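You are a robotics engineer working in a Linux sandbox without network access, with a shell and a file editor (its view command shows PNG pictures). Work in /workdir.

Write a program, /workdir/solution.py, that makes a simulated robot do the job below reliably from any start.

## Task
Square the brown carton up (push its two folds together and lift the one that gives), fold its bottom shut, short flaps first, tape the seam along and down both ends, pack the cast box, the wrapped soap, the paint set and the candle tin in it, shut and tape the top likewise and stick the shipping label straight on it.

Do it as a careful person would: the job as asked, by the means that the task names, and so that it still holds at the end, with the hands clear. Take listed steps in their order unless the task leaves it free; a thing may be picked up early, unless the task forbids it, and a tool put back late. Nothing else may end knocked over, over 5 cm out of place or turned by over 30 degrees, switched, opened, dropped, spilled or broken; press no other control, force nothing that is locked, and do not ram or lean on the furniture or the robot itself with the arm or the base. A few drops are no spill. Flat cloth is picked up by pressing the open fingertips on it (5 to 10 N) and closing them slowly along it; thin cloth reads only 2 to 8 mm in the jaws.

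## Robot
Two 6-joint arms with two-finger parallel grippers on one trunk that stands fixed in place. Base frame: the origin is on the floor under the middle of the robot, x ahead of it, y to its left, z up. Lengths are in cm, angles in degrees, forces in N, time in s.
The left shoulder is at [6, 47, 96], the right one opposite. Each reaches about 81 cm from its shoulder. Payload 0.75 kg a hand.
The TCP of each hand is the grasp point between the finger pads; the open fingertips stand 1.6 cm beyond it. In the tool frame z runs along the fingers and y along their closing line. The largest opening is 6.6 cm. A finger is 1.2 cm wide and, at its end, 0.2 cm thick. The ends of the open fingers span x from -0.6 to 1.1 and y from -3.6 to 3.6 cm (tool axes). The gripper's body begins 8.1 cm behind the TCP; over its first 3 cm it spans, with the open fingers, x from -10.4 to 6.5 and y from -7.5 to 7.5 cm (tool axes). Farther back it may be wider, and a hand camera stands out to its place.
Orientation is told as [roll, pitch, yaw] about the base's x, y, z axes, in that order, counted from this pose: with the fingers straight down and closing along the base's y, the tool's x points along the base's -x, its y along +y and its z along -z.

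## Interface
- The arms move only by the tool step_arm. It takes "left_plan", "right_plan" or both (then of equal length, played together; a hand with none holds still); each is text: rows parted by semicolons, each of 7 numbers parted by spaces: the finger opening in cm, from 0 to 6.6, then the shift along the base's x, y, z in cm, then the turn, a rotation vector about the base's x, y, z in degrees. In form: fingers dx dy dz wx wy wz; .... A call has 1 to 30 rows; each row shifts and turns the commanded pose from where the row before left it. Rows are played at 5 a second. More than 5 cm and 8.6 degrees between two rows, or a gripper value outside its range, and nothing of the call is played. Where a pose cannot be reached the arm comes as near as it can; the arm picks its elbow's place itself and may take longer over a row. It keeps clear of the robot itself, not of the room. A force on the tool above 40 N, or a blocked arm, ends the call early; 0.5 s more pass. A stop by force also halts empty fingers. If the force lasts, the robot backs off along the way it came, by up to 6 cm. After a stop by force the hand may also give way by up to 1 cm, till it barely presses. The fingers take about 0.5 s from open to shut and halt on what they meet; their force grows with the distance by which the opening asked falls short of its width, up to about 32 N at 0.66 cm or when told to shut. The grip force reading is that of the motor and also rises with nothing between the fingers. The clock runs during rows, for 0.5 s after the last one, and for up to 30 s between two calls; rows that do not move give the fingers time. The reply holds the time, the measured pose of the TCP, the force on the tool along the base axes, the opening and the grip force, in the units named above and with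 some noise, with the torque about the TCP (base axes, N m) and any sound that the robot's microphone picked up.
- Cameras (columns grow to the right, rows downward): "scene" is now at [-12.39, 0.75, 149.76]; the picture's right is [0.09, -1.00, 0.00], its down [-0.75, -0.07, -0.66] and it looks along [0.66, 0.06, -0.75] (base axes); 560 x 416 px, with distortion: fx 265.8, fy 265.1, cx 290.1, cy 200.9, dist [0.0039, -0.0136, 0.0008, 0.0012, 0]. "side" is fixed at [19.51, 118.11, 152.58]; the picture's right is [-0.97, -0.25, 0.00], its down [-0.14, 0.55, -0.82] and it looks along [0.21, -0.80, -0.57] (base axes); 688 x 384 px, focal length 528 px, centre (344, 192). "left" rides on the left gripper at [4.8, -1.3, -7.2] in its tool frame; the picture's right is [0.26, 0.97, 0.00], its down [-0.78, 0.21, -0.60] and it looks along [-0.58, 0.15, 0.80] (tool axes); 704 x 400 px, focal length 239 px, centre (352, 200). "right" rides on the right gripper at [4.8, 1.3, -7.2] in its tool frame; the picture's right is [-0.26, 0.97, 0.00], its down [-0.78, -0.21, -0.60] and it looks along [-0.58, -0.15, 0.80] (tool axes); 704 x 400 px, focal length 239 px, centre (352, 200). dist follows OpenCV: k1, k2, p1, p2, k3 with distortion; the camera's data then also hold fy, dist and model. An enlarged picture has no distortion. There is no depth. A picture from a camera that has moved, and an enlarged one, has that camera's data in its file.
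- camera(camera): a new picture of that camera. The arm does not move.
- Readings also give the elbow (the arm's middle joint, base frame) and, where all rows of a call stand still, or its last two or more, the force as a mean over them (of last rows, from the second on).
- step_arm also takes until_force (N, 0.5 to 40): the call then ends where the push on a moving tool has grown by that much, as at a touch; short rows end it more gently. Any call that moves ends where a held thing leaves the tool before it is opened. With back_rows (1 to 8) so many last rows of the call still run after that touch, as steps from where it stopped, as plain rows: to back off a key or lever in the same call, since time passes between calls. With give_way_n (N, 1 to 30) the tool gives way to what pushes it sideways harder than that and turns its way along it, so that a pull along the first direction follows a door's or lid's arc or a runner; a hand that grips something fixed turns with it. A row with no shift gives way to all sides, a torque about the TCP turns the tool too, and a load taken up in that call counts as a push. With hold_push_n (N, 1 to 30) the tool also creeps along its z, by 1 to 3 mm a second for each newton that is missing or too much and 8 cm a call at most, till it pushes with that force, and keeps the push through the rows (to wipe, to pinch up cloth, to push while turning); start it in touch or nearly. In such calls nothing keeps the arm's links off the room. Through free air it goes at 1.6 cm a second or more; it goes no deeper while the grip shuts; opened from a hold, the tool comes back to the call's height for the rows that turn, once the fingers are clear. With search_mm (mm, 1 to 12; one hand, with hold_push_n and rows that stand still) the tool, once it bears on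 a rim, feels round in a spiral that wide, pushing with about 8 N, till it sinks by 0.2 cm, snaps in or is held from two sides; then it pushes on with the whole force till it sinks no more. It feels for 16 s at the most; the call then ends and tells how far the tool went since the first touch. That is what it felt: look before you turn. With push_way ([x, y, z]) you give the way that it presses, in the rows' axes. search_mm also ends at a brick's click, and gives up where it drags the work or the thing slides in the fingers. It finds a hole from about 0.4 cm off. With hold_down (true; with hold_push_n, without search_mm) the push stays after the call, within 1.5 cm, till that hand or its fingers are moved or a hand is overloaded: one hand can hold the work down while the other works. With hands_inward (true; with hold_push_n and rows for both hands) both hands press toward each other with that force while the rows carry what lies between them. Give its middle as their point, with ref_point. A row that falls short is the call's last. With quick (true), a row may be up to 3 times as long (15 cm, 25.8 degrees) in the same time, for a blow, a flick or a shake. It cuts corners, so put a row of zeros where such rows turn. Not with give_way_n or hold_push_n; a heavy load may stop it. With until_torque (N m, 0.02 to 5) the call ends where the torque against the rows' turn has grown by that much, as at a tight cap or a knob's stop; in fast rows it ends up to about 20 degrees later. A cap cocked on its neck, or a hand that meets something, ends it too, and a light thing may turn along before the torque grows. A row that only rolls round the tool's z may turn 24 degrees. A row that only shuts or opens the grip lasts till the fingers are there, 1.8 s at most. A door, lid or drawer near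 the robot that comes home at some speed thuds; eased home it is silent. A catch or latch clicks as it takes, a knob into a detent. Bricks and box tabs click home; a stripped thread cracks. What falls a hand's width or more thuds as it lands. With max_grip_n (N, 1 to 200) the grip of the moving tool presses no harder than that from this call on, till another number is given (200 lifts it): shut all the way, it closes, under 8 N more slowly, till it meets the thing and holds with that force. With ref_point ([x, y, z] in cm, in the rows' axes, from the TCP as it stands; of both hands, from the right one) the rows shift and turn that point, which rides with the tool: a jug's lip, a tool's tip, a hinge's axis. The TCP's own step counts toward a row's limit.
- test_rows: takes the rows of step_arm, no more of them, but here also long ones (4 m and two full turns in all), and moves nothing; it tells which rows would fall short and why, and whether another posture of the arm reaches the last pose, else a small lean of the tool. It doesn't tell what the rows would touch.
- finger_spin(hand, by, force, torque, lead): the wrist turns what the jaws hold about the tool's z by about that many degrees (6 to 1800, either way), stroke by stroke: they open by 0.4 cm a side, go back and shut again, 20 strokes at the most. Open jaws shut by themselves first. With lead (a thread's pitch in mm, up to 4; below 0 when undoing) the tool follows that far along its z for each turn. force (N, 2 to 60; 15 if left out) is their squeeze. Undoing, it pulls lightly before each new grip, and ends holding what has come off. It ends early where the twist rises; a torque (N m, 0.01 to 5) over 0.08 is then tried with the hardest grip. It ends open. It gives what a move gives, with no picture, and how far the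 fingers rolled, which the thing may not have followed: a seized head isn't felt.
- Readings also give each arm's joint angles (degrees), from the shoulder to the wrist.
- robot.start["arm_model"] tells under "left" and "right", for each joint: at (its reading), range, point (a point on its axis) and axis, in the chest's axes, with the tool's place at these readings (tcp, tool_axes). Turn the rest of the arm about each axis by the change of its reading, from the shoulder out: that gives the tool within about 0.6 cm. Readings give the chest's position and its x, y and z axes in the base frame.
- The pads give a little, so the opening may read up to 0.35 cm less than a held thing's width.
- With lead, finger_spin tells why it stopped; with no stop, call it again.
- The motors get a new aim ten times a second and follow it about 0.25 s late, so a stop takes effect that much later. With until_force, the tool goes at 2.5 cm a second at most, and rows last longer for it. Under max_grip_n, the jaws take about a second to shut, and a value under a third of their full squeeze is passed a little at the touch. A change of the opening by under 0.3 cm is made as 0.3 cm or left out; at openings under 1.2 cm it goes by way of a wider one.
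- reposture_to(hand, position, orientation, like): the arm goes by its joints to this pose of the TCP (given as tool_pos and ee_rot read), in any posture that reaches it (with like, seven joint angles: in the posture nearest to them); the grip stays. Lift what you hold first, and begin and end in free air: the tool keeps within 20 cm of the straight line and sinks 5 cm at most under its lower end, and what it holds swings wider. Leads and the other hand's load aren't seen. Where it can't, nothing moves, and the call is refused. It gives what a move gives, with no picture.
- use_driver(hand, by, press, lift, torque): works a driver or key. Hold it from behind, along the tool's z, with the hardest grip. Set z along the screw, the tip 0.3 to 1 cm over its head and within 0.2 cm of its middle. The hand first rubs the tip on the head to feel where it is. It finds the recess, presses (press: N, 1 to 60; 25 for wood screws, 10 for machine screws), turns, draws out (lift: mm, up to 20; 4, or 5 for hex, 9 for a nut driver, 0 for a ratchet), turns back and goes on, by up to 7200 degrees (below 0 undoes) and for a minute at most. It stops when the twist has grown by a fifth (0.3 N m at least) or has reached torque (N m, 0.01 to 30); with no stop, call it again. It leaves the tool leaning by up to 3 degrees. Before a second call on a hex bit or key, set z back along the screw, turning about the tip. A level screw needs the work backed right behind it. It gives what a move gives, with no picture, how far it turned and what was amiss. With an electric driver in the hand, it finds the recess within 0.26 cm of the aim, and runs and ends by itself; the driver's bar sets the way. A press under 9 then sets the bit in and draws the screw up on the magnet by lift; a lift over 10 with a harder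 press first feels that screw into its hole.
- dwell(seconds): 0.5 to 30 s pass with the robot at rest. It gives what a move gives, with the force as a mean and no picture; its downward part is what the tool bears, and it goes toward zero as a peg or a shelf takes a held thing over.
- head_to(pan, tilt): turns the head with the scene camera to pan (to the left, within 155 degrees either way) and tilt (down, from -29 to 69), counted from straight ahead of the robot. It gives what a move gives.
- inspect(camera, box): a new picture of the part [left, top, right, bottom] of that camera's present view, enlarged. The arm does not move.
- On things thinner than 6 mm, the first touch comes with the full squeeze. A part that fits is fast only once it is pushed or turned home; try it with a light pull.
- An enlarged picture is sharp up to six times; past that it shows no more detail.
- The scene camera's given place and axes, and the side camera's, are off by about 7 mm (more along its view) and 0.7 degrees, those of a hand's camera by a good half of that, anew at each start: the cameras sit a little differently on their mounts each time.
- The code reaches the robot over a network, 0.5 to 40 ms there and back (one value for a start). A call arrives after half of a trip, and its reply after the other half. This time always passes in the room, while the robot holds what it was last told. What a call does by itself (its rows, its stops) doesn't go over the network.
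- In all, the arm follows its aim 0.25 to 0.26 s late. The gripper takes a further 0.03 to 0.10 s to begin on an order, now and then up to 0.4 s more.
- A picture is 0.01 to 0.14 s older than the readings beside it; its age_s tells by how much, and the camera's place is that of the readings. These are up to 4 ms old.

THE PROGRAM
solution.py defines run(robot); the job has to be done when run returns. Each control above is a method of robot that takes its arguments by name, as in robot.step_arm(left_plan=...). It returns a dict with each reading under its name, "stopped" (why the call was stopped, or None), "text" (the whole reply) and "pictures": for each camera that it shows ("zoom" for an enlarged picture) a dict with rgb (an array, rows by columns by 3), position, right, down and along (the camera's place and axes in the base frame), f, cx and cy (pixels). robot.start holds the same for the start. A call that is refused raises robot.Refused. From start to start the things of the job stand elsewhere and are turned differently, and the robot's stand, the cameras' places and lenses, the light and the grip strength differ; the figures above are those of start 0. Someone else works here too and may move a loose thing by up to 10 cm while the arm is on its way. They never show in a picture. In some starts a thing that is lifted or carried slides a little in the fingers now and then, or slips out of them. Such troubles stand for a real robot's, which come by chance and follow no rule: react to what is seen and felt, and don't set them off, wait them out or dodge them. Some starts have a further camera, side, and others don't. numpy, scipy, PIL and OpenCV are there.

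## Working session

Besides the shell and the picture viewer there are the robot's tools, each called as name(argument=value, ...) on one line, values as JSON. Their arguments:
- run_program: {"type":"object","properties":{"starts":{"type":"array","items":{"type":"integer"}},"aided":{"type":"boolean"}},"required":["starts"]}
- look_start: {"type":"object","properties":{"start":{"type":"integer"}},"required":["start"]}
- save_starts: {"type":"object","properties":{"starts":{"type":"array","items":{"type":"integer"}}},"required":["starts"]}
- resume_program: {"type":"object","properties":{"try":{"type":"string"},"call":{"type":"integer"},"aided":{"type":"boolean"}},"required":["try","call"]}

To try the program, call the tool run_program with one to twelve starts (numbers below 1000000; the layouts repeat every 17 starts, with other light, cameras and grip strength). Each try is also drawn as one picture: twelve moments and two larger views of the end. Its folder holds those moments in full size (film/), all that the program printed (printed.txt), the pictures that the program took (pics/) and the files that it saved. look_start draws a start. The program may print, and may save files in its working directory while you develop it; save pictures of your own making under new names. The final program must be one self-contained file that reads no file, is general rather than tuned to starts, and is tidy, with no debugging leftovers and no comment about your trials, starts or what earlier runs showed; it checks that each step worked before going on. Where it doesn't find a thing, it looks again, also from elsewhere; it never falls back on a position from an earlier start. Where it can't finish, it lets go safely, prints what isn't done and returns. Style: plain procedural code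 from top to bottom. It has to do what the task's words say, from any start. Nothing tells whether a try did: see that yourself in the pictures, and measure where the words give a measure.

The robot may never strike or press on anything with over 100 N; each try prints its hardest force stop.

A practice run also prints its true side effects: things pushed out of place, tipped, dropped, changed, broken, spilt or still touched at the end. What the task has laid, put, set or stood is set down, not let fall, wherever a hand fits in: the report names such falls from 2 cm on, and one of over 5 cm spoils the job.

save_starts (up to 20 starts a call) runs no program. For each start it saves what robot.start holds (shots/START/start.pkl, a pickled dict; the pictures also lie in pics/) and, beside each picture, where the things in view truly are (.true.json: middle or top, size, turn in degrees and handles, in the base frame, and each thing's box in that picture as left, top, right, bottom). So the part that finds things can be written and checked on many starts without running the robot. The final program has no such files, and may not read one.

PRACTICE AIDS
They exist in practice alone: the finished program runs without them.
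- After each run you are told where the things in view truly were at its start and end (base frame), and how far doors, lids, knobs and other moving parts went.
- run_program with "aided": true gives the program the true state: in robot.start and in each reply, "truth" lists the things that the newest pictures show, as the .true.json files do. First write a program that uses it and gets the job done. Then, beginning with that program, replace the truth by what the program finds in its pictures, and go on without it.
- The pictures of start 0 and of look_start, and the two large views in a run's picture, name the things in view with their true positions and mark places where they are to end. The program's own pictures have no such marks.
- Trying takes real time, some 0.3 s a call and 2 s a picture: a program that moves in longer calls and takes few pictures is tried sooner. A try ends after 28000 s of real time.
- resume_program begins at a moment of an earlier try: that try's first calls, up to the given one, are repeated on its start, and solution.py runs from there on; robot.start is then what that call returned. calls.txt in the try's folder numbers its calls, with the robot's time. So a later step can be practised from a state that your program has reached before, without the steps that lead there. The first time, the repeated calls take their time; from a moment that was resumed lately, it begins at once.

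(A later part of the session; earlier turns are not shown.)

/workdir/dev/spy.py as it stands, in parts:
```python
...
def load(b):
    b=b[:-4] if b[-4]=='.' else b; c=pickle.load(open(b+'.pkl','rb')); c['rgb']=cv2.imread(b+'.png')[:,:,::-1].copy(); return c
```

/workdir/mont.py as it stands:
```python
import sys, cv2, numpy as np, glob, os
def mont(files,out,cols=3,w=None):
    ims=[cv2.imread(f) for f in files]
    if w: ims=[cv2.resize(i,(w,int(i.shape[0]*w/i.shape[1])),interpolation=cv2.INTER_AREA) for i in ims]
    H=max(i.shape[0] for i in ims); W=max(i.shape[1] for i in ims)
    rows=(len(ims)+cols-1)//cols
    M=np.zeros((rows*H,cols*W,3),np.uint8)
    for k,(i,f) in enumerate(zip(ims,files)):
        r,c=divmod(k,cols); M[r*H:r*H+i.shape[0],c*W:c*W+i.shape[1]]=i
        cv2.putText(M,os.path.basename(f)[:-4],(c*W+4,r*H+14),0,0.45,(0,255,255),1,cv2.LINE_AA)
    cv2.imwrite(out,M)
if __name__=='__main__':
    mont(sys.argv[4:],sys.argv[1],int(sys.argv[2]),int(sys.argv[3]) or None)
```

```bash
cd /workdir && cat dev/src/50_plan.py dev/spy.py dev/extra.py build; cat dev/world.py; cat dev/hs.py
```

```text
# ---------------------------------------------------------------- choosing where to work
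def slack(steps, least=-99, **widths):
    """The least room (cm) that hands in these steps, each {hand: pose}, leave to things and to the ends of reach."""
    blocks, room = [block for key, block in S.blocks.items() if key not in ("table", "carton")], 99
    for step in steps:
        for h, pose in step.items():
            room = min(room, reach(h, pose) / 4)
            if room > least:
                room = min(room, clearance(hand_points(pose, widths.get(h, OPEN), S.load[h]), blocks))
            if room <= least:
                return room
    return room


def floor_room(points, places):
    """The least room (cm) around points of the carton in these places."""
    blocks = [block for key, block in S.blocks.items() if key not in ("table", "carton", "deck")]
    points = np.vstack([placed(points, place) for place in places])
    high = points[points[:, 2] > TABLE + 2]
    return min(clearance(points, blocks), clearance(high, [ROOM["deck"]]) - 1 if len(high) else 99)


def sheet(length, width, zs, v=0):
    return grid(np.linspace(-length / 2, length / 2, 9), v + np.linspace(-width / 2, width / 2, int(width / 2.6) + 2), zs)


def choose(options, room_of, enough=2.0):
    """Of (cost, option) pairs the cheapest one with enough room, or else a cheap one with much."""
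    best, best_worth = None, -99
    for cost, option in sorted(options, key=lambda pair: pair[0]):
        if enough - cost <= best_worth:
            break
        worth = min(room_of(option, best_worth + cost), enough) - cost
        if worth > best_worth:
            best, best_worth, room = option, worth, worth + cost
    log('  chose', best, 'room %.1f' % room)  #dev
    return best, room


def least_of(least, *rooms):
    """The least value of some functions, but no more of them called than it takes to fall under a bound."""
    room = 99
    for measure in rooms:
        room = min(room, measure())
        if room <= least:
            break
    return room


def places_near(place, headings):
    """Places all over the middle of the table, with a cost for the way there."""
    spots = grid(np.arange(S.table_x[0] + 9, min(S.table_x[1] - 8, 52), 1.5), np.arange(-24, 14, 1.5), headings)
    return [(0.03 * np.hypot(*(p - place)[:2]) + 0.004 * abs(p[2] - place[2]), p) for p in spots]


"""dev harness: logs, keeps pictures and truth, checkpoints between steps"""
import os,pickle,sys,time,traceback,shutil,numpy as np,cv2
np.set_printoptions(precision=2,suppress=True,linewidth=170)
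D=type('D',(),{})(); D.n=0; D.truth={}; D.tag=''; D.hist=[]; D.fine=1
def log(*a):
    with open('log.txt','a') as f: print('%3d'%D.n,*a,file=f)
QUIET=('left_','right_','clock','chest','head','left joints','right joints','stops so far','stopped in')
class Spy:
    def __init__(s,robot,M): s.r=robot; s.M=M; s.start=robot.start; s.Refused=robot.Refused; s.note(robot.start)
    def note(s,r):
        if 'clock' in r: D.clock=r['clock']
        for t in r.get('truth',[]): D.truth[t['name']]=dict(t,t=D.clock,n=D.n)
    def __getattr__(s,name):
        def f(**kw):
            r=getattr(s.r,name)(**kw); S=s.M['S']
            if name!='test_rows': D.n+=1
            s.note(r); who='<'.join(x.name for x in traceback.extract_stack()[::-1] if x.name not in('f','ask','play','press','move','zoom','<lambda>','<listcomp>','<dictcomp>'))
            who='<'.join(who.split('<')[:2])
            D.hist.append(dict(n=D.n,name=name,who=who,kw=kw,r={k:v for k,v in r.items() if k not in('pictures','truth')},goal=dict(getattr(S,'goal',{})),fl=flaps()))
            if name=='step_arm':
                extra=[l[:150] for l in r['text'].split('\n') if not l.startswith(QUIET)]
                if r['stopped'] or extra: log('  !',who,(r['stopped'] or '').replace('stopped in ','').replace('the force on the tool','F')[:60],extra or '')
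            for k,c in r.get('pictures',{}).items():
                if name=='step_arm': continue
                os.makedirs('my',exist_ok=True); b='my/%03d_%s_%s'%(D.n,k[0],who.replace('<','-'))
                cv2.imwrite(b+'.png',c['rgb'][:,:,::-1])
                pickle.dump(dict({a:v for a,v in c.items() if a!='rgb'},truth=dict(D.truth),S={a:v for a,v in vars(S).items() if a!='robot'},n=D.n),open(b+'.pkl','wb'))
            return r
        return f
def f1(v,d=1): return '('+','.join('%.*f'%(d,x) for x in v)+')'
def flaps():
    s=[''.join(w[0] if w!='back' else 'k' for w in n.split()[2:])+'=%.0f'%t['now'] for n,t in D.truth.items() if n.startswith('brown carton ') and 'now' in t and t['n']==D.n and abs(t['now'])>3 and 'back wall' not in n]
    b=D.truth.get('brown carton')
    return ' '.join(sorted(s,key=lambda x:(x[1],x[0])))+(' | %s %.0f %.0f'%(f1(b['centre']),b['yaw'],b['tilt']) if b and b['n']==D.n else '')
def st(tag,*hs,pos=False):
    M=D.M; S=M['S']
    log(tag,*['%s%s e%s F%s%s'%(h[0],f1(M['where'](h)[0]) if pos else '',f1(M['behind'](h)),f1(S.reply[h+'_force'],0),' w%.1f'%S.reply[h+'_width'] if S.reply[h+'_width']<6.3 else '') for h in hs or M['HANDS']],flaps())
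def drive(robot,M,resume=None,until=None):
    S=M['S']; D.M=M; steps=M['STEPS']; names=[s[0] if isinstance(s[0],str) else s[0].__name__ for s in steps]; k=0; D.clock=0; os.makedirs('ck',exist_ok=True); t0=time.time()
    if resume:
        for f in os.listdir(f'/workdir/runs/{resume[0]}/ck'): 
            if int(f[:2])<=resume[1]: shutil.copy(f'/workdir/runs/{resume[0]}/ck/{f}','ck')
        k=resume[1]; ck=pickle.load(open('ck/%02d.pkl'%k,'rb')); vars(S).update(ck['S']); D.n=ck['n']; D.truth=ck['truth']; S.robot=Spy(robot,M)
    else: M['begin'](Spy(robot,M))
    try:
        for i in range(k,len(steps) if until is None else until+1):
            pickle.dump(dict(S={a:v for a,v in vars(S).items() if a!='robot'},n=D.n,truth=D.truth),open('ck/%02d.pkl'%i,'wb'))
            log('== %d %s  t=%.0f wall=%.0f'%(i,names[i],D.clock,time.time()-t0)); steps[i][1]()
        pickle.dump(dict(S={a:v for a,v in vars(S).items() if a!='robot'},n=D.n,truth=D.truth),open('ck/%02d.pkl'%(i+1),'wb')); log('== END t=%.0f wall=%.0f'%(D.clock,time.time()-t0),flaps())
    except Exception as e:
        log('FAILED',repr(e),flaps(),'' if type(e).__name__=='Trouble' else ''.join(traceback.format_exc().splitlines(True)[-8:]))
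    finally: pickle.dump(D.hist,open('hist.pkl','wb'))
def load(b):
    b=b[:-4] if b[-4]=='.' else b; c=pickle.load(open(b+'.pkl','rb')); c['rgb']=cv2.imread(b+'.png')[:,:,::-1].copy(); return c

TN={'feeder':'label feeder','tape gun':'red tape gun','flat carton':'brown carton'}
def true_error(name,p):
    t=D.truth.get(TN.get(name,name))
    if not t or t['n']!=D.n: return ''
    return 'err %s'%np.r_[p[:2]-t['centre'][:2],wrap(p[2]-t['yaw']-90*(name in('feeder','flat carton')),180)*(name!='candle tin')]
def true_carton(p=None):
    T=D.truth; b=T.get('brown carton'); t=T.get('brown carton inside')
    if not b or not t or b['n']!=D.n: return None
    f=np.array(b['centre'],float); n=rz(b['yaw']+90)[:2,0]; n=n*np.sign(n@(np.array(t['top'][:2])-f[:2]))
    c=np.r_[f[:2]+7.65*n,180+wrap(b['yaw'],180)]
    return c if p is None else np.r_[p[:2]-c[:2],wrap(p[2]-c[2],180)]
def true_gun(guess):
    t=D.truth['red tape gun']; c=np.array(t['centre'],float); hd=np.array(t['handles'][0],float)-c
    def f(w):
        R=turn(w)@guess; A=np.abs(R[2])@[15.35,6.25,2.9]
        return np.r_[(R@GH-hd)/0.06,(np.degrees(np.arccos(np.clip(R[2,2],-1,1)))-t['tilt'])/0.4,(A-(t['foot_top_z'][1]-t['foot_top_z'][0])/2)/0.15,w/30]
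    return c,turn(least_squares(f,np.zeros(3)).x)@guess
def gun_report(tag,h='right'):
    if D.truth.get('red tape gun',{}).get('n')!=D.n: return log(tag,S.heard[-40:])
    p,R=where(h); G=R@GUN_IN_HAND; c,Rg=true_gun(G); C=true_carton(); C=S.carton if C is None else C; o=spot(C,0,0,S.flaps['hinge']+.55); Rc=rz(C[2])
    kin=p-R@TCP_TO_TIP+G@(ROLLER-GRIP); true=c+Rg@ROLLER; f=lambda v,d=1:'('+','.join('%.*f'%(d,x) for x in v)+')'
    log(tag.replace(' ',''),'true',f((true-o)@Rc),'-kin',f((true-kin)@Rc),'dR',f(turn_of(G.T@Rg),0),'T%.2f'%(np.array(S.reply[h+'_torque'])@Rc)[1],'C',f(C-S.carton),''.join(w[0] for w in S.heard.replace('heard','').replace(':',' ').split())[-12:])
GH=np.array([-9.36,-1.66,0]); ROL=np.array([14.15,-5.05,0.1])
#!/usr/bin/env python3
"""build [final] | build [RUN STEP] [-u LAST]; lines ending in #dev are dropped from the final"""
import sys,glob,pickle,os,re
os.chdir('/workdir'); a=sys.argv[1:]
src=''.join(open(f).read() for f in sorted(glob.glob('dev/src/*.py')))
clean=''.join(l for l in src.splitlines(True) if not l.rstrip().endswith('#dev')).rstrip()+'\n'
open('dev/sol.py','w').write(clean)
if a==['final']: open('solution.py','w').write(clean); compile(clean,'s','exec'); print('final',len(clean.splitlines()),'lines'); sys.exit()
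until=None; resume=None
if '-u' in a: i=a.index('-u'); until=int(a[i+1]); a=a[:i]+a[i+2:]
if a:
    run=os.path.basename(sorted(glob.glob('runs/'+a[0]+('' if '_' in a[0] else '*')))[0]); resume=(run,int(a[1]))
    print('try',run,'call',pickle.load(open('runs/%s/ck/%02d.pkl'%resume,'rb'))['n'])
src+='\nimport sys; sys.path.insert(0,"/workdir/dev")\nfrom spy import log,st,D,flaps,drive\nexec(open("/workdir/dev/extra.py").read())\ndef run(robot): drive(robot,globals(),%r,%r)\n'%(resume,until)
compile(src,'s','exec'); open('solution.py','w').write(src)
"""true layouts for offline planning"""
import sys,pickle,glob,time; sys.path.insert(0,'/workdir/dev')
import sol; from sol import *; from spy import load
np.set_printoptions(precision=1,suppress=True,linewidth=190)
N={'feeder':'label feeder','tape gun':'red tape gun'}
def truths():
    try: return pickle.load(open('/workdir/dev/truths.pkl','rb'))
    except OSError: pass
    from layouts import things
    T={s:dict(things(s)) for s in range(17)}
    for f in glob.glob('/workdir/runs/06[34]_*/my/*survey*.pkl'): T[int(f.split('start')[1].split('/')[0])%17].update(pickle.load(open(f,'rb'))['truth'])
    pickle.dump(T,open('/workdir/dev/truths.pkl','wb')); return T
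def setup(s):
    T=truths()[s]
    if s==16: T={'label feeder':dict(centre=[52,28],yaw=-90),'red tape gun':dict(centre=[48,-42],yaw=30),**T}
    pass; S.zero={h:np.zeros(6) for h in HANDS}; S.load={h:[] for h in HANDS}; S.places={}; S.taken=set(); S.blocks=dict(ROOM); S.width={h:OPEN for h in HANDS}
    for n in LYING:
        t=T.get(N.get(n,n))
        if t: note(n,np.r_[t['centre'][:2],t['yaw']+90*(n=='feeder')])
        else: print('no',n)
    foot=T['leaflet']['centre'][0]-10.5 if 'leaflet' in T else 62+14*(s==0); S.table_x=(32 if s==0 else 18,foot); S.blocks.update({('leaflet',i):((foot+20+3.8*i,T['leaflet']['centre'][1] if 'leaflet' in T else T['brown carton']['centre'][1]-5,0),20,25,top) for i,top in enumerate((80,86,92,101))})
    t=T['brown carton']; S.carton=np.r_[t['centre'][:2],t['yaw']+90]
_c=sol.choose; ROOMS=[]
def ch(*a):
    r=_c(*a); ROOMS.append(r[1]); return r
sol.choose=ch
def why(steps,tag=''):
    for i,st in enumerate(steps):
        for h,pose in st.items():
            pts=hand_points(pose,OPEN,S.load[h]); c={k:clearance(pts,[b]) for k,b in S.blocks.items() if k not in('table','carton')}; k=min(c,key=c.get)
            q=inverse(h,pose); r=reach(h,pose)
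            if c[k]<1.5 or r<6: print('    ',tag,i,h,'reach %.0f'%r,q.round(0) if r<6 else '',k,'%.1f'%c[k])
def whyf(points,places,tag=''):
    P=np.vstack([placed(points,p) for p in places]); c={k:clearance(P,[b]) for k,b in S.blocks.items() if k not in('table','carton')}; print('    ',tag,{k:round(float(v),1) for k,v in c.items() if v<2})
"""hs RUN FROM TO [hands]: tracking of each call"""
import sys,glob,pickle; sys.path.insert(0,'/workdir/dev')
from sol import *; from spy import f1
d=glob.glob('/workdir/runs/'+sys.argv[1]+'*')[0]; H=pickle.load(open(d+'/hist.pkl','rb')); ck=pickle.load(open(sorted(glob.glob(d+'/ck/*'))[-1],'rb')); vars(S).update(ck['S'])
for e in H:
    if int(sys.argv[2])<=e['n']<=int(sys.argv[3]) and e['name'] in('step_arm','dwell'):
        S.reply=e['r']; hs=[h for h in HANDS if h+'_plan' in e['kw'] and h[0] in (sys.argv[4:] or ['lr'])[0]]
        print(e['n'],e['who'][:14],*['%s%s e%s r%s F%s q%s'%(h[0],f1(where(h)[0]),f1(where(h)[0]-e['goal'][h][0]),f1(turn_of(where(h)[1]@e['goal'][h][1].T),0),f1(S.reply[h+'_force'],0),f1(S.reply[h+'_joint angles'],0)) for h in hs],e.get('fl',''))
```

```bash
cd /workdir && for r in 073_start147 073_start148 072_start141 074_start147; do echo "## $r"; grep -v "^ *[0-9]* *!" runs/$r/log.txt | sed -n '/== 2/,/== 3/p' | cut -c1-170 | head -30; done
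```

```text
## 073_start147
 30 == 2 square  t=34 wall=92
 31   tube 2 err [0.73 0.06 0.13] 0.99  | (36.7,6.3,74.2) -86 0
 31   chose (array([37.43,  6.36,  4.13]), array([37.43,  6.36,  4.13])) room 0.7
 35 in l e(0.2,0.3,-0.1) F(-6,9,8) w0.0 r e(0.3,-0.3,-0.0) F(-4,-7,4)  | (36.6,6.8,74.2) -85 0
 37 92 l e(0.3,0.2,-0.1) F(-2,5,4) w0.0 r e(1.0,0.1,0.9) F(-3,-5,9) lw=94 | (36.2,6.1,74.2) -90 0
 41   tube 34 err [ 0.03 -0.18 -0.67] 0.98  | (36.2,6.4,74.2) -89 0
 41   chose (array([36.23,  6.22,  0.33]), array([36.23,  6.22,  0.33])) room 1.2
 45 in l e(0.3,0.5,-0.1) F(-8,18,13) w0.0 r e(0.9,-2.2,-0.2) F(-7,-32,13) lw=26 | (36.6,6.9,74.2) -87 0
 49   tube 34 err [0.33 0.12 0.77] 0.99  | (36.9,6.8,74.2) -86 0
 49   chose (array([37.23,  6.92,  4.77]), array([37.23,  6.92,  4.77])) room 1.2
 53 in l e(0.2,0.0,-0.0) F(-3,5,4) w0.0 r e(-0.2,-0.3,-0.1) F(-5,-4,1) lw=36 | (36.9,7.1,74.2) -86 0
 54 92 l e(0.4,0.2,-0.1) F(-2,5,4) w0.0 r e(0.4,-0.3,0.3) F(-4,-8,6) lw=92 | (37.2,6.7,74.2) -85 0
 56 136 r e(-0.2,-0.1,0.4) F(-7,-8,8) lw=135 | (37.1,6.7,74.2) -85 0
 61   tube 82 err [0.43 1.22 0.62] 0.96  | (37.1,6.2,74.2) -85 0
 61 == 3 stand  t=125 wall=272
## 073_start148
 30 == 2 square  t=34 wall=85
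 31   tube 2 err [ 0.7  -0.03 -0.53] 0.95  | (35.4,-4.7,74.2) -70 0
 31   chose (array([36.1 , -4.73, 19.47]), array([ 38.1 , -10.38,  19.47])) room 0.8
 35 in l e(-0.1,0.1,0.1) F(-7,12,10) w0.0 r e(0.4,-0.6,0.2) F(8,-5,3)  | (35.3,-4.7,74.2) -70 0
 37 92 l e(0.3,0.1,0.2) F(-2,5,11) w0.0 r e(1.0,0.2,1.3) F(9,0,11) lw=94 | (37.0,-10.5,74.6) -75 2
 41   tube 34 err [ 0.1  -0.08 -1.03] 0.97  | (37.3,-10.3,74.2) -73 0
 41   chose (array([ 37.4 , -10.38,  15.97]), array([ 37.4 , -10.38,  15.97])) room -0.5
 45 in l e(0.2,-0.1,0.2) F(-5,9,6) w0.0 r e(-0.6,-0.3,-0.2) F(6,-1,-1) lw=37 | (37.5,-10.5,74.2) -74 0
 46 92 l e(0.3,0.1,0.2) F(-3,9,13) w0.0 r e(2.8,-3.4,1.2) F(4,-27,15) ftf=5 lw=69 | (37.9,-10.1,75.1) -71 6
 51   tube 34 err [ 1.14 -0.02 -4.54] 0.95  | (37.1,2.0,75.7) -73 8
 51   chose (array([38.24,  1.98, 12.46]), array([38.89, -0.95, 12.46])) room -0.4
 55 in l e(0.0,0.5,0.1) F(-13,21,16) w0.0 r e(1.5,-2.4,0.0) F(-3,-26,11) lw=33 | (37.3,2.1,75.7) -72 8
 59   tube 34 err [ 1.23  0.13 -4.01] 0.94  | (38.8,1.8,75.7) -67 8
 59   chose (array([40.03,  1.93, 18.99]), array([41.01, -0.91, 18.99])) room -0.4
 63 in l e(-0.2,0.7,0.1) F(-17,26,21) w0.0 r e(1.4,-2.3,-0.1) F(-1,-19,7) lw=33 | (38.9,2.1,75.7) -66 8
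 66 FAILED Trouble('the carton does not square up')  | (40.2,1.6,75.7) -61 8 
## 072_start141
 30 == 2 square  t=36 wall=0
 31   tube 2 err [ 0.82  0.14 -0.1 ] 0.97  | (35.5,-2.5,74.2) -90 0
 31   chose (array([36.32, -2.36, -0.1 ]), array([36.32, -2.36,  4.9 ])) room 0.8
 35 in l e(0.4,0.3,-0.0) F(-6,14,7) w0.0 r e(0.4,-0.4,0.2) F(-5,-10,11)  | (35.1,-2.1,74.2) -93 0
 37 92 l e(0.7,0.5,0.0) F(1,4,8) w0.0 r e(1.1,0.1,1.2) F(0,-4,14) lw=93 rw=93 | (35.1,-2.1,74.6) -89 2
 41   tube 34 err [ 0.12  0.04 -0.29] 0.96  | (35.0,-2.2,74.2) -88 0
 41   chose (array([35.12, -2.16,  1.71]), array([35.12, -2.16,  1.71])) room 0.7
 45 in l e(0.1,0.0,-0.0) F(-5,6,2) w0.0 r e(0.2,-0.1,0.1) F(-5,-2,2) lw=38 rw=38 | (35.1,-2.4,74.2) -88 0
 46 92 l e(0.3,0.3,-0.0) F(1,4,6) w0.0 r e(0.8,-0.0,0.6) F(-3,-5,6) lw=93 rw=93 | (35.4,-2.3,74.2) -87 0
 48 136 r e(0.4,0.1,0.7) F(-4,-7,11) lw=135 rw=135 | (35.5,-2.5,74.2) -87 0
 53   tube 82 err [ 0.58 -0.1   0.94] 0.95  | (35.4,-3.0,74.2) -87 0
 53 == 3 stand  t=104 wall=106
## 074_start147
 30 == 2 square  t=37 wall=0
 31   tube 2 err [0.65 0.06 0.28] 0.99  | (36.7,6.3,74.2) -86 0
 31   chose (array([37.35,  6.36,  4.28]), array([37.57,  3.37,  4.28])) room 0.9
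 34 down l e(0.1,-0.2,0.2) F(1,0,3) w0.0 r e(0.0,0.2,0.1) F(-4,-2,3)  | (36.7,6.3,74.2) -86 0
 35 in l e(-0.1,0.5,-0.4) F(-4,7,3) w0.0 r e(0.2,-0.3,-0.2) F(-5,-8,3)  | (36.5,6.8,74.2) -85 0
 37 95 l e(0.1,0.9,-0.4) F(3,2,4) w0.0 r e(0.9,0.1,1.0) F(-1,-6,10) lw=94 | (36.2,4.2,74.5) -89 2
 38 step l e(0.0,0.8,-0.4) F(1,2,4) w0.0 r e(0.5,-0.1,-0.6) F(-6,-5,0) lw=84 | (37.1,4.1,76.4) -83 9
 39 step l e(-0.0,0.8,-0.4) F(1,1,4) w0.0 r e(0.4,-0.1,-0.5) F(-8,-4,-0) lw=60 | (35.3,5.0,78.9) -93 23
 40 step l e(-0.1,0.8,-0.4) F(1,2,5) w0.0 r e(0.1,-0.1,-1.0) F(7,5,-3) lw=58 | (35.1,5.8,80.6) -94 32
 41 step l e(-0.1,0.8,-0.4) F(2,2,4) w0.0 r e(0.5,-0.2,-0.4) F(-5,-7,1) lw=58 | (35.1,6.4,81.5) -94 38
 42 step l e(-0.1,0.8,-0.5) F(2,3,4) w0.0 r e(0.5,-0.1,-0.1) F(2,-2,5) lw=57 | (35.2,6.4,81.6) -94 39
 43 left r e(0.3,0.0,-0.4) F(0,0,2) lw=48 | (31.8,13.0,86.4) -93 90
 44 140 r e(-0.0,-0.2,-0.8) F(-6,-8,1) lw=48 | (31.8,13.0,86.4) -93 90
 49   tube 90 err [-4.07 -5.49 37.15] 0.69 lw=48 | (31.8,13.0,86.4) -93 90
 49 == 3 stand  t=86 wall=99
```

```bash
cd /workdir && python3 dev/hs.py 073_start147 42 47; python3 dev/hs.py 073_start148 42 50; ls runs/073_start148/film runs/073_start148/pics | head -40; grep -n "" runs/073_start147/calls.txt | sed -n '44,47p' | cut -c1-400
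```

```text
42 travel<raise_w l(35.3,19.1,80.0) e(-0.8,0.4,-0.4) r(0,1,1) F(2,-1,1) q(23,24,0,127,79,46,-139) r(36.2,-16.2,88.2) e(-0.1,-0.1,-0.2) r(-1,0,0) F(-3,-2,1) q(35,12,0,112,33,46,8) 
43 raise_walls<sq l(36.4,18.5,75.5) e(0.2,-0.1,0.0) r(-0,-0,-0) F(-3,2,3) q(23,34,0,123,86,46,-149) r(36.1,-16.4,83.4) e(-0.2,-0.3,-0.1) r(-0,0,-0) F(1,2,2) q(34,18,0,116,42,39,-2) 
44 raise_walls<sq l(36.3,18.4,74.4) e(0.1,-0.2,0.0) r(-0,-0,-0) F(-3,2,4) q(23,36,0,123,87,46,-151) r(36.2,-16.4,82.4) e(-0.2,-0.3,0.0) r(-0,0,-1) F(1,1,3) q(34,19,0,116,43,38,-4) 
45 raise_walls<sq l(36.4,18.1,74.3) e(0.3,0.5,-0.1) r(0,0,0) F(-8,18,13) q(24,36,0,122,87,46,-150) r(37.3,-14.8,82.2) e(0.9,-2.2,-0.2) r(-1,-0,-1) F(-7,-32,13) q(36,21,0,112,39,38,2) 
46 raise_walls<sq l(36.4,18.2,74.4) e(0.3,0.6,-0.1) r(0,0,0) F(-2,3,4) q(24,36,0,122,87,46,-150) r(38.0,-10.0,88.2) e(1.7,-8.2,0.8) r(1,-2,-2) F(3,1,2) q(40,18,0,103,33,42,15) 
47 back_off<squar l(36.5,20.2,78.0) e(0.1,-0.0,-0.4) r(0,0,0) F(3,-2,-4) q(20,29,0,125,80,47,-144) r(37.8,-12.2,91.3) e(-0.1,-0.1,-0.9) r(-1,1,-0) F(-1,0,-4) q(38,14,0,104,31,47,17) 
42 travel<raise_w l(33.5,2.3,79.5) e(-0.5,0.7,-0.7) r(1,1,0) F(-4,6,2) q(51,35,0,91,25,42,-51) r(43.7,-32.0,88.1) e(0.1,-0.2,-0.4) r(-1,1,-0) F(-6,-1,1) q(7,20,0,102,32,68,-24) 
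43 raise_walls<sq l(33.9,1.5,75.2) e(-0.1,-0.0,-0.0) r(-0,-0,0) F(-3,4,3) q(52,40,0,90,28,37,-55) r(43.1,-32.0,83.7) e(-0.4,-0.1,0.2) r(-0,0,-0) F(1,0,2) q(7,23,0,106,35,62,-29) 
44 raise_walls<sq l(34.0,1.4,74.4) e(-0.0,-0.2,0.3) r(-0,-0,0) F(-5,9,8) q(52,42,0,90,29,35,-56) r(43.0,-31.9,82.4) e(-0.5,-0.0,0.1) r(-0,0,-0) F(1,-0,2) q(7,25,0,106,35,60,-30) 
45 raise_walls<sq l(34.5,0.5,74.4) e(0.2,-0.1,0.2) r(-1,-0,0) F(-5,9,6) q(52,43,0,87,28,36,-55) r(42.0,-28.7,82.3) e(-0.6,-0.3,-0.2) r(-0,0,0) F(6,-1,-1) q(12,24,0,108,37,57,-28) 
46 raise_walls<sq l(34.5,0.7,74.6) e(0.3,0.1,0.2) r(-0,-0,1) F(-3,9,13) q(45,43,0,103,101,35,-131) r(42.4,-21.6,88.6) e(2.8,-3.4,1.2) r(-0,-3,-4) F(4,-27,15) q(22,18,0,102,35,57,-10) 
47 fold_walls_ove l(34.0,9.9,82.9) e(-0.6,-1.2,-12.7) r(5,5,1) F(1,3,-0) q(35,23,0,116,75,42,-108) 
48 fold_walls_ove r(40.4,-13.5,88.6) e(2.6,-1.9,5.6) r(3,-4,-3) F(-0,-2,-1) q(32,20,0,100,38,51,-5) 
49 back_off<squar l(33.3,12.7,85.1) e(-0.0,-0.0,-0.5) r(0,1,0) F(4,-3,-4) q(32,17,0,120,68,45,-102) r(41.0,-15.4,92.3) e(0.1,0.0,-0.3) r(-0,0,-0) F(1,-0,-4) q(29,17,0,98,36,58,-3) 
50 travel<park l(27.5,55.7,105.0) e(0.5,-0.3,1.0) r(0,-1,-1) F(1,1,-3) q(-24,-25,0,114,3,93,-21) r(27.0,-55.7,104.9) e(-0.0,0.3,0.9) r(1,-1,1) F(4,-2,2) q(-23,-25,0,113,2,92,-25) 
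runs/073_start148/film:
00_0s.png
01_7s.png
02_13s.png
03_28s.png
04_42s.png
05_58s.png
06_65s.png
07_81s.png
08_93s.png
09_105s.png
10_115s.png
11_127s.png

runs/073_start148/pics:
000_left.json
000_left.png
000_right.json
000_right.png
000_scene.json
000_scene.png
000_side.json
000_side.png
002_scene.json
002_scene.png
004_zoom.json
004_zoom.png
005_zoom.json
005_zoom.png
008_zoom.json
008_zoom.png
009_zoom.json
009_zoom.png
011_zoom.json
011_zoom.png
012_zoom.json
012_zoom.png
015_zoom.json
015_zoom.png
016_zoom.json
44:44 73.4 s step_arm
45:45 75.5 s step_arm
46:46 77.9 s step_arm
47:47 78.8 s step_arm
```

```bash
cd /workdir && ls runs/073_start147/pics | grep png | tr '\n' ' '; ls runs/073_start147/film; cat lg; python3 - <<'E'
import pickle
H=pickle.load(open('/workdir/runs/073_start147/hist.pkl','rb'))
for e in H:
    if e['n'] in (44,45): print(e['kw'], e['r']['text'][:900])
E
```

```text
000_left.png 000_right.png 000_scene.png 000_side.png 002_scene.png 004_zoom.png 005_zoom.png 008_zoom.png 009_zoom.png 011_zoom.png 012_zoom.png 015_zoom.png 016_zoom.png 018_zoom.png 019_zoom.png 022_zoom.png 023_zoom.png 025_zoom.png 026_zoom.png 029_zoom.png 030_zoom.png 033_zoom.png 034_zoom.png 035_zoom.png 036_zoom.png 050_zoom.png 061_zoom.png 078_zoom.png 091_zoom.png 093_zoom.png 102_zoom.png 103_zoom.png 104_zoom.png 107_zoom.png 121_zoom.png 131_zoom.png 132_zoom.png 134_zoom.png 177_zoom.png 178_zoom.png 179_zoom.png 00_0s.png
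01_14s.png
02_34s.png
03_65s.png
04_85s.png
05_106s.png
06_132s.png
07_162s.png
08_191s.png
09_241s.png
10_288s.png
11_335s.png
#!/bin/bash
# lg [grep -v pattern]: logs of the newest run number
n=$(ls runs | tail -1 | cut -c1-3); for d in runs/${n}_*; do echo "#### $d"; grep -v "${1:-zzzz}" $d/log.txt | cut -c1-${2:-170}; done
{'left_plan': '0.000 -0.006 -0.005 -0.361 -0.028 0.007 -0.005; 0.000 -0.006 -0.005 -0.361 -0.027 0.006 -0.005; 0.000 -0.006 -0.005 -0.361 -0.027 0.006 -0.004', 'right_plan': '6.600 -0.010 0.005 -0.362 0.027 0.008 0.013; 6.600 -0.009 0.005 -0.362 0.027 0.008 0.013; 6.600 -0.009 0.005 -0.362 0.028 0.008 0.013'} clock: 73.4
left_tool_pos: [34.92, 19.0, 75.58]
left_ee_rot: [0.0, -48.6, -96.4]
left_force: [-3.3, 2.4, 4.0]
left_torque: [-0.1, 0.06, -0.08]
left_width: 0.0
left_gripper_force: 17.4
left_joint angles: [23.2, 36.0, 0.0, 122.9, 87.1, 45.9, -151.3]
left_elbow: [26.6, 38.21, 116.81]
right_tool_pos: [35.79, -16.86, 83.79]
right_ee_rot: [29.1, -0.7, 4.5]
right_force: [1.3, 1.3, 2.8]
right_torque: [-0.04, 0.16, 0.1]
right_width: 6.59
right_gripper_force: 0.2
right_joint angles: [34.0, 18.9, 0.0, 116.1, 43.4, 37.5, -4.2]
right_elbow: [18.7, -38.41, 122.41]
left joints allow a turn about the tool's z of: [20.0, -320.0]
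right joints allow a turn about the tool's z of: [180.0, -170.0]
chest position: [-0.0, 0.01, 96.0]
chest axes: [[1.0, 0.0, 0.0], [0.0, 1.0, 0.0], [0.0, 0.0, 1.0]]
head pan, tilt: [0.0, 42.0]
{'left_plan': '0.000 -0.001 -0.124 0.011 0.004 -0.005 0.001; 0.000 -0.001 -0.124 0.011 0.004 -0.005 0.001; 0.000 -0.001 -0.124 0.011 0.004 -0.005 0.001; 0.000 -0.001 -0.124 0.011 0.004 -0.005 0.001; 0.000 -0.001 -0.124 0.011 0.004 -0.005 0.001; 0.000 -0.001 -0.124 0.011 0.004 -0.005 0.001; 0.000 -0.001 -0.124 0.011 0.004 -0.005 0.001; 0.000 -0.001 -0.124 0.011 0.004 -0.005 0.001', 'right_plan': '6.600 0.171 0.741 0.229 0.261 -0.430 0.195; 6.600 0.159 0.746 0.235 0.270 -0.424 0.194; 6.600 -0.010 0.448 0.007 -0.015 -0.014 -0.006; 6.600 -0.010 0.448 0.007 -0.015 -0.014 -0.006; 6.600 -0.010 0.448 0.007 -0.016 -0.014 -0.006; 6.600 -0.010 0.448 0.007 -0.016 -0.014 -0.007; 6.600 -0.010 0.447 0.007 -0.016 -0.014 -0.007; 6.600 -0.010 0.447 0.007 -0.016 -0.015 -0.007'} clock: 75.5
left_tool_pos: [35.09, 18.72, 75.54]
left_ee_rot: [-0.4, -48.4, -95.5]
left_force: [-7.9, 18.3, 13.4]
left_torque: [-0.07, 0.17, -0.01]
left_width: 0.0
left_gripper_force: 17.0
left_joint angles: [23.6, 36.1, 0.0, 122.4, 87.2, 45.5, -150.3]
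left_elbow: [26.59, 37.99, 116.7]
right_tool_pos: [36.84, -15.18, 83.61]
right_ee_rot: [27.7, -1.2, 4.1]
right_force: [-6.8, -32.0, 13.0]
right_torque: [-1.05, 0.28, 0.16]
right_width: 6.62
right_gripper_force: 0.1
right_joint angles: [35.8, 21.4, 0.0, 111.6, 39.4, 37.5, 1.6]
right_elbow: [19.39, -37.28, 121.81]
left joints allow a turn about the tool's z of: [20.0, -320.0]
right joints allow a turn about the tool's z of: [170.0, -170.0]
chest position: [-0.05, -0.01, 96.0]
chest axes: [[1.0, 0.0, 0.0006], [0.0, 1.0, 0.0003], [-0.0006, -0.0003, 1.0]]
head pan, tilt: [0.0, 42.0]
```

```bash
cd /workdir && python3 - <<'E'
import pickle
H=pickle.load(open('/workdir/runs/073_start148/hist.pkl','rb'))
for e in H:
    if e['n'] in (45,46): print([ (k,e['r'][k]) for k in ('left_force','left_torque','right_force','right_torque','right_tool_pos','right_ee_rot','stopped')])
E
python3 mont.py v/a.png 3 1500 runs/073_start148/film/0[5-9]*.png runs/073_start148/my/051*.png
```

```text
[('left_force', [-5.4, 9.4, 5.9]), ('left_torque', [0.0, -0.07, 0.07]), ('right_force', [5.7, -1.2, -1.3]), ('right_torque', [0.03, 0.15, 0.14]), ('right_tool_pos', [42.28, -29.17, 83.68]), ('right_ee_rot', [30.6, 0.2, 16.4]), ('stopped', None)]
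[('left_force', [-3.2, 9.1, 12.7]), ('left_torque', [0.19, -0.05, 0.01]), ('right_force', [4.2, -27.3, 15.2]), ('right_torque', [0.68, 0.44, 0.48]), ('right_tool_pos', [42.54, -22.12, 90.05]), ('right_ee_rot', [29.5, -2.5, 12.5]), ('stopped', None)]
```

View /workdir/v/a.png

```text
read_image /workdir/v/a.png failed: ret.returncode=1, ret.stderr=b'convert: the picture is 4500x2216 pixels; each side may be at most 4096\n'
```

```bash
cd /workdir && python3 mont.py v/a.png 3 520 runs/073_start148/film/0[5-9]*.png runs/073_start148/my/051*.png
```

```text
(no output)
```

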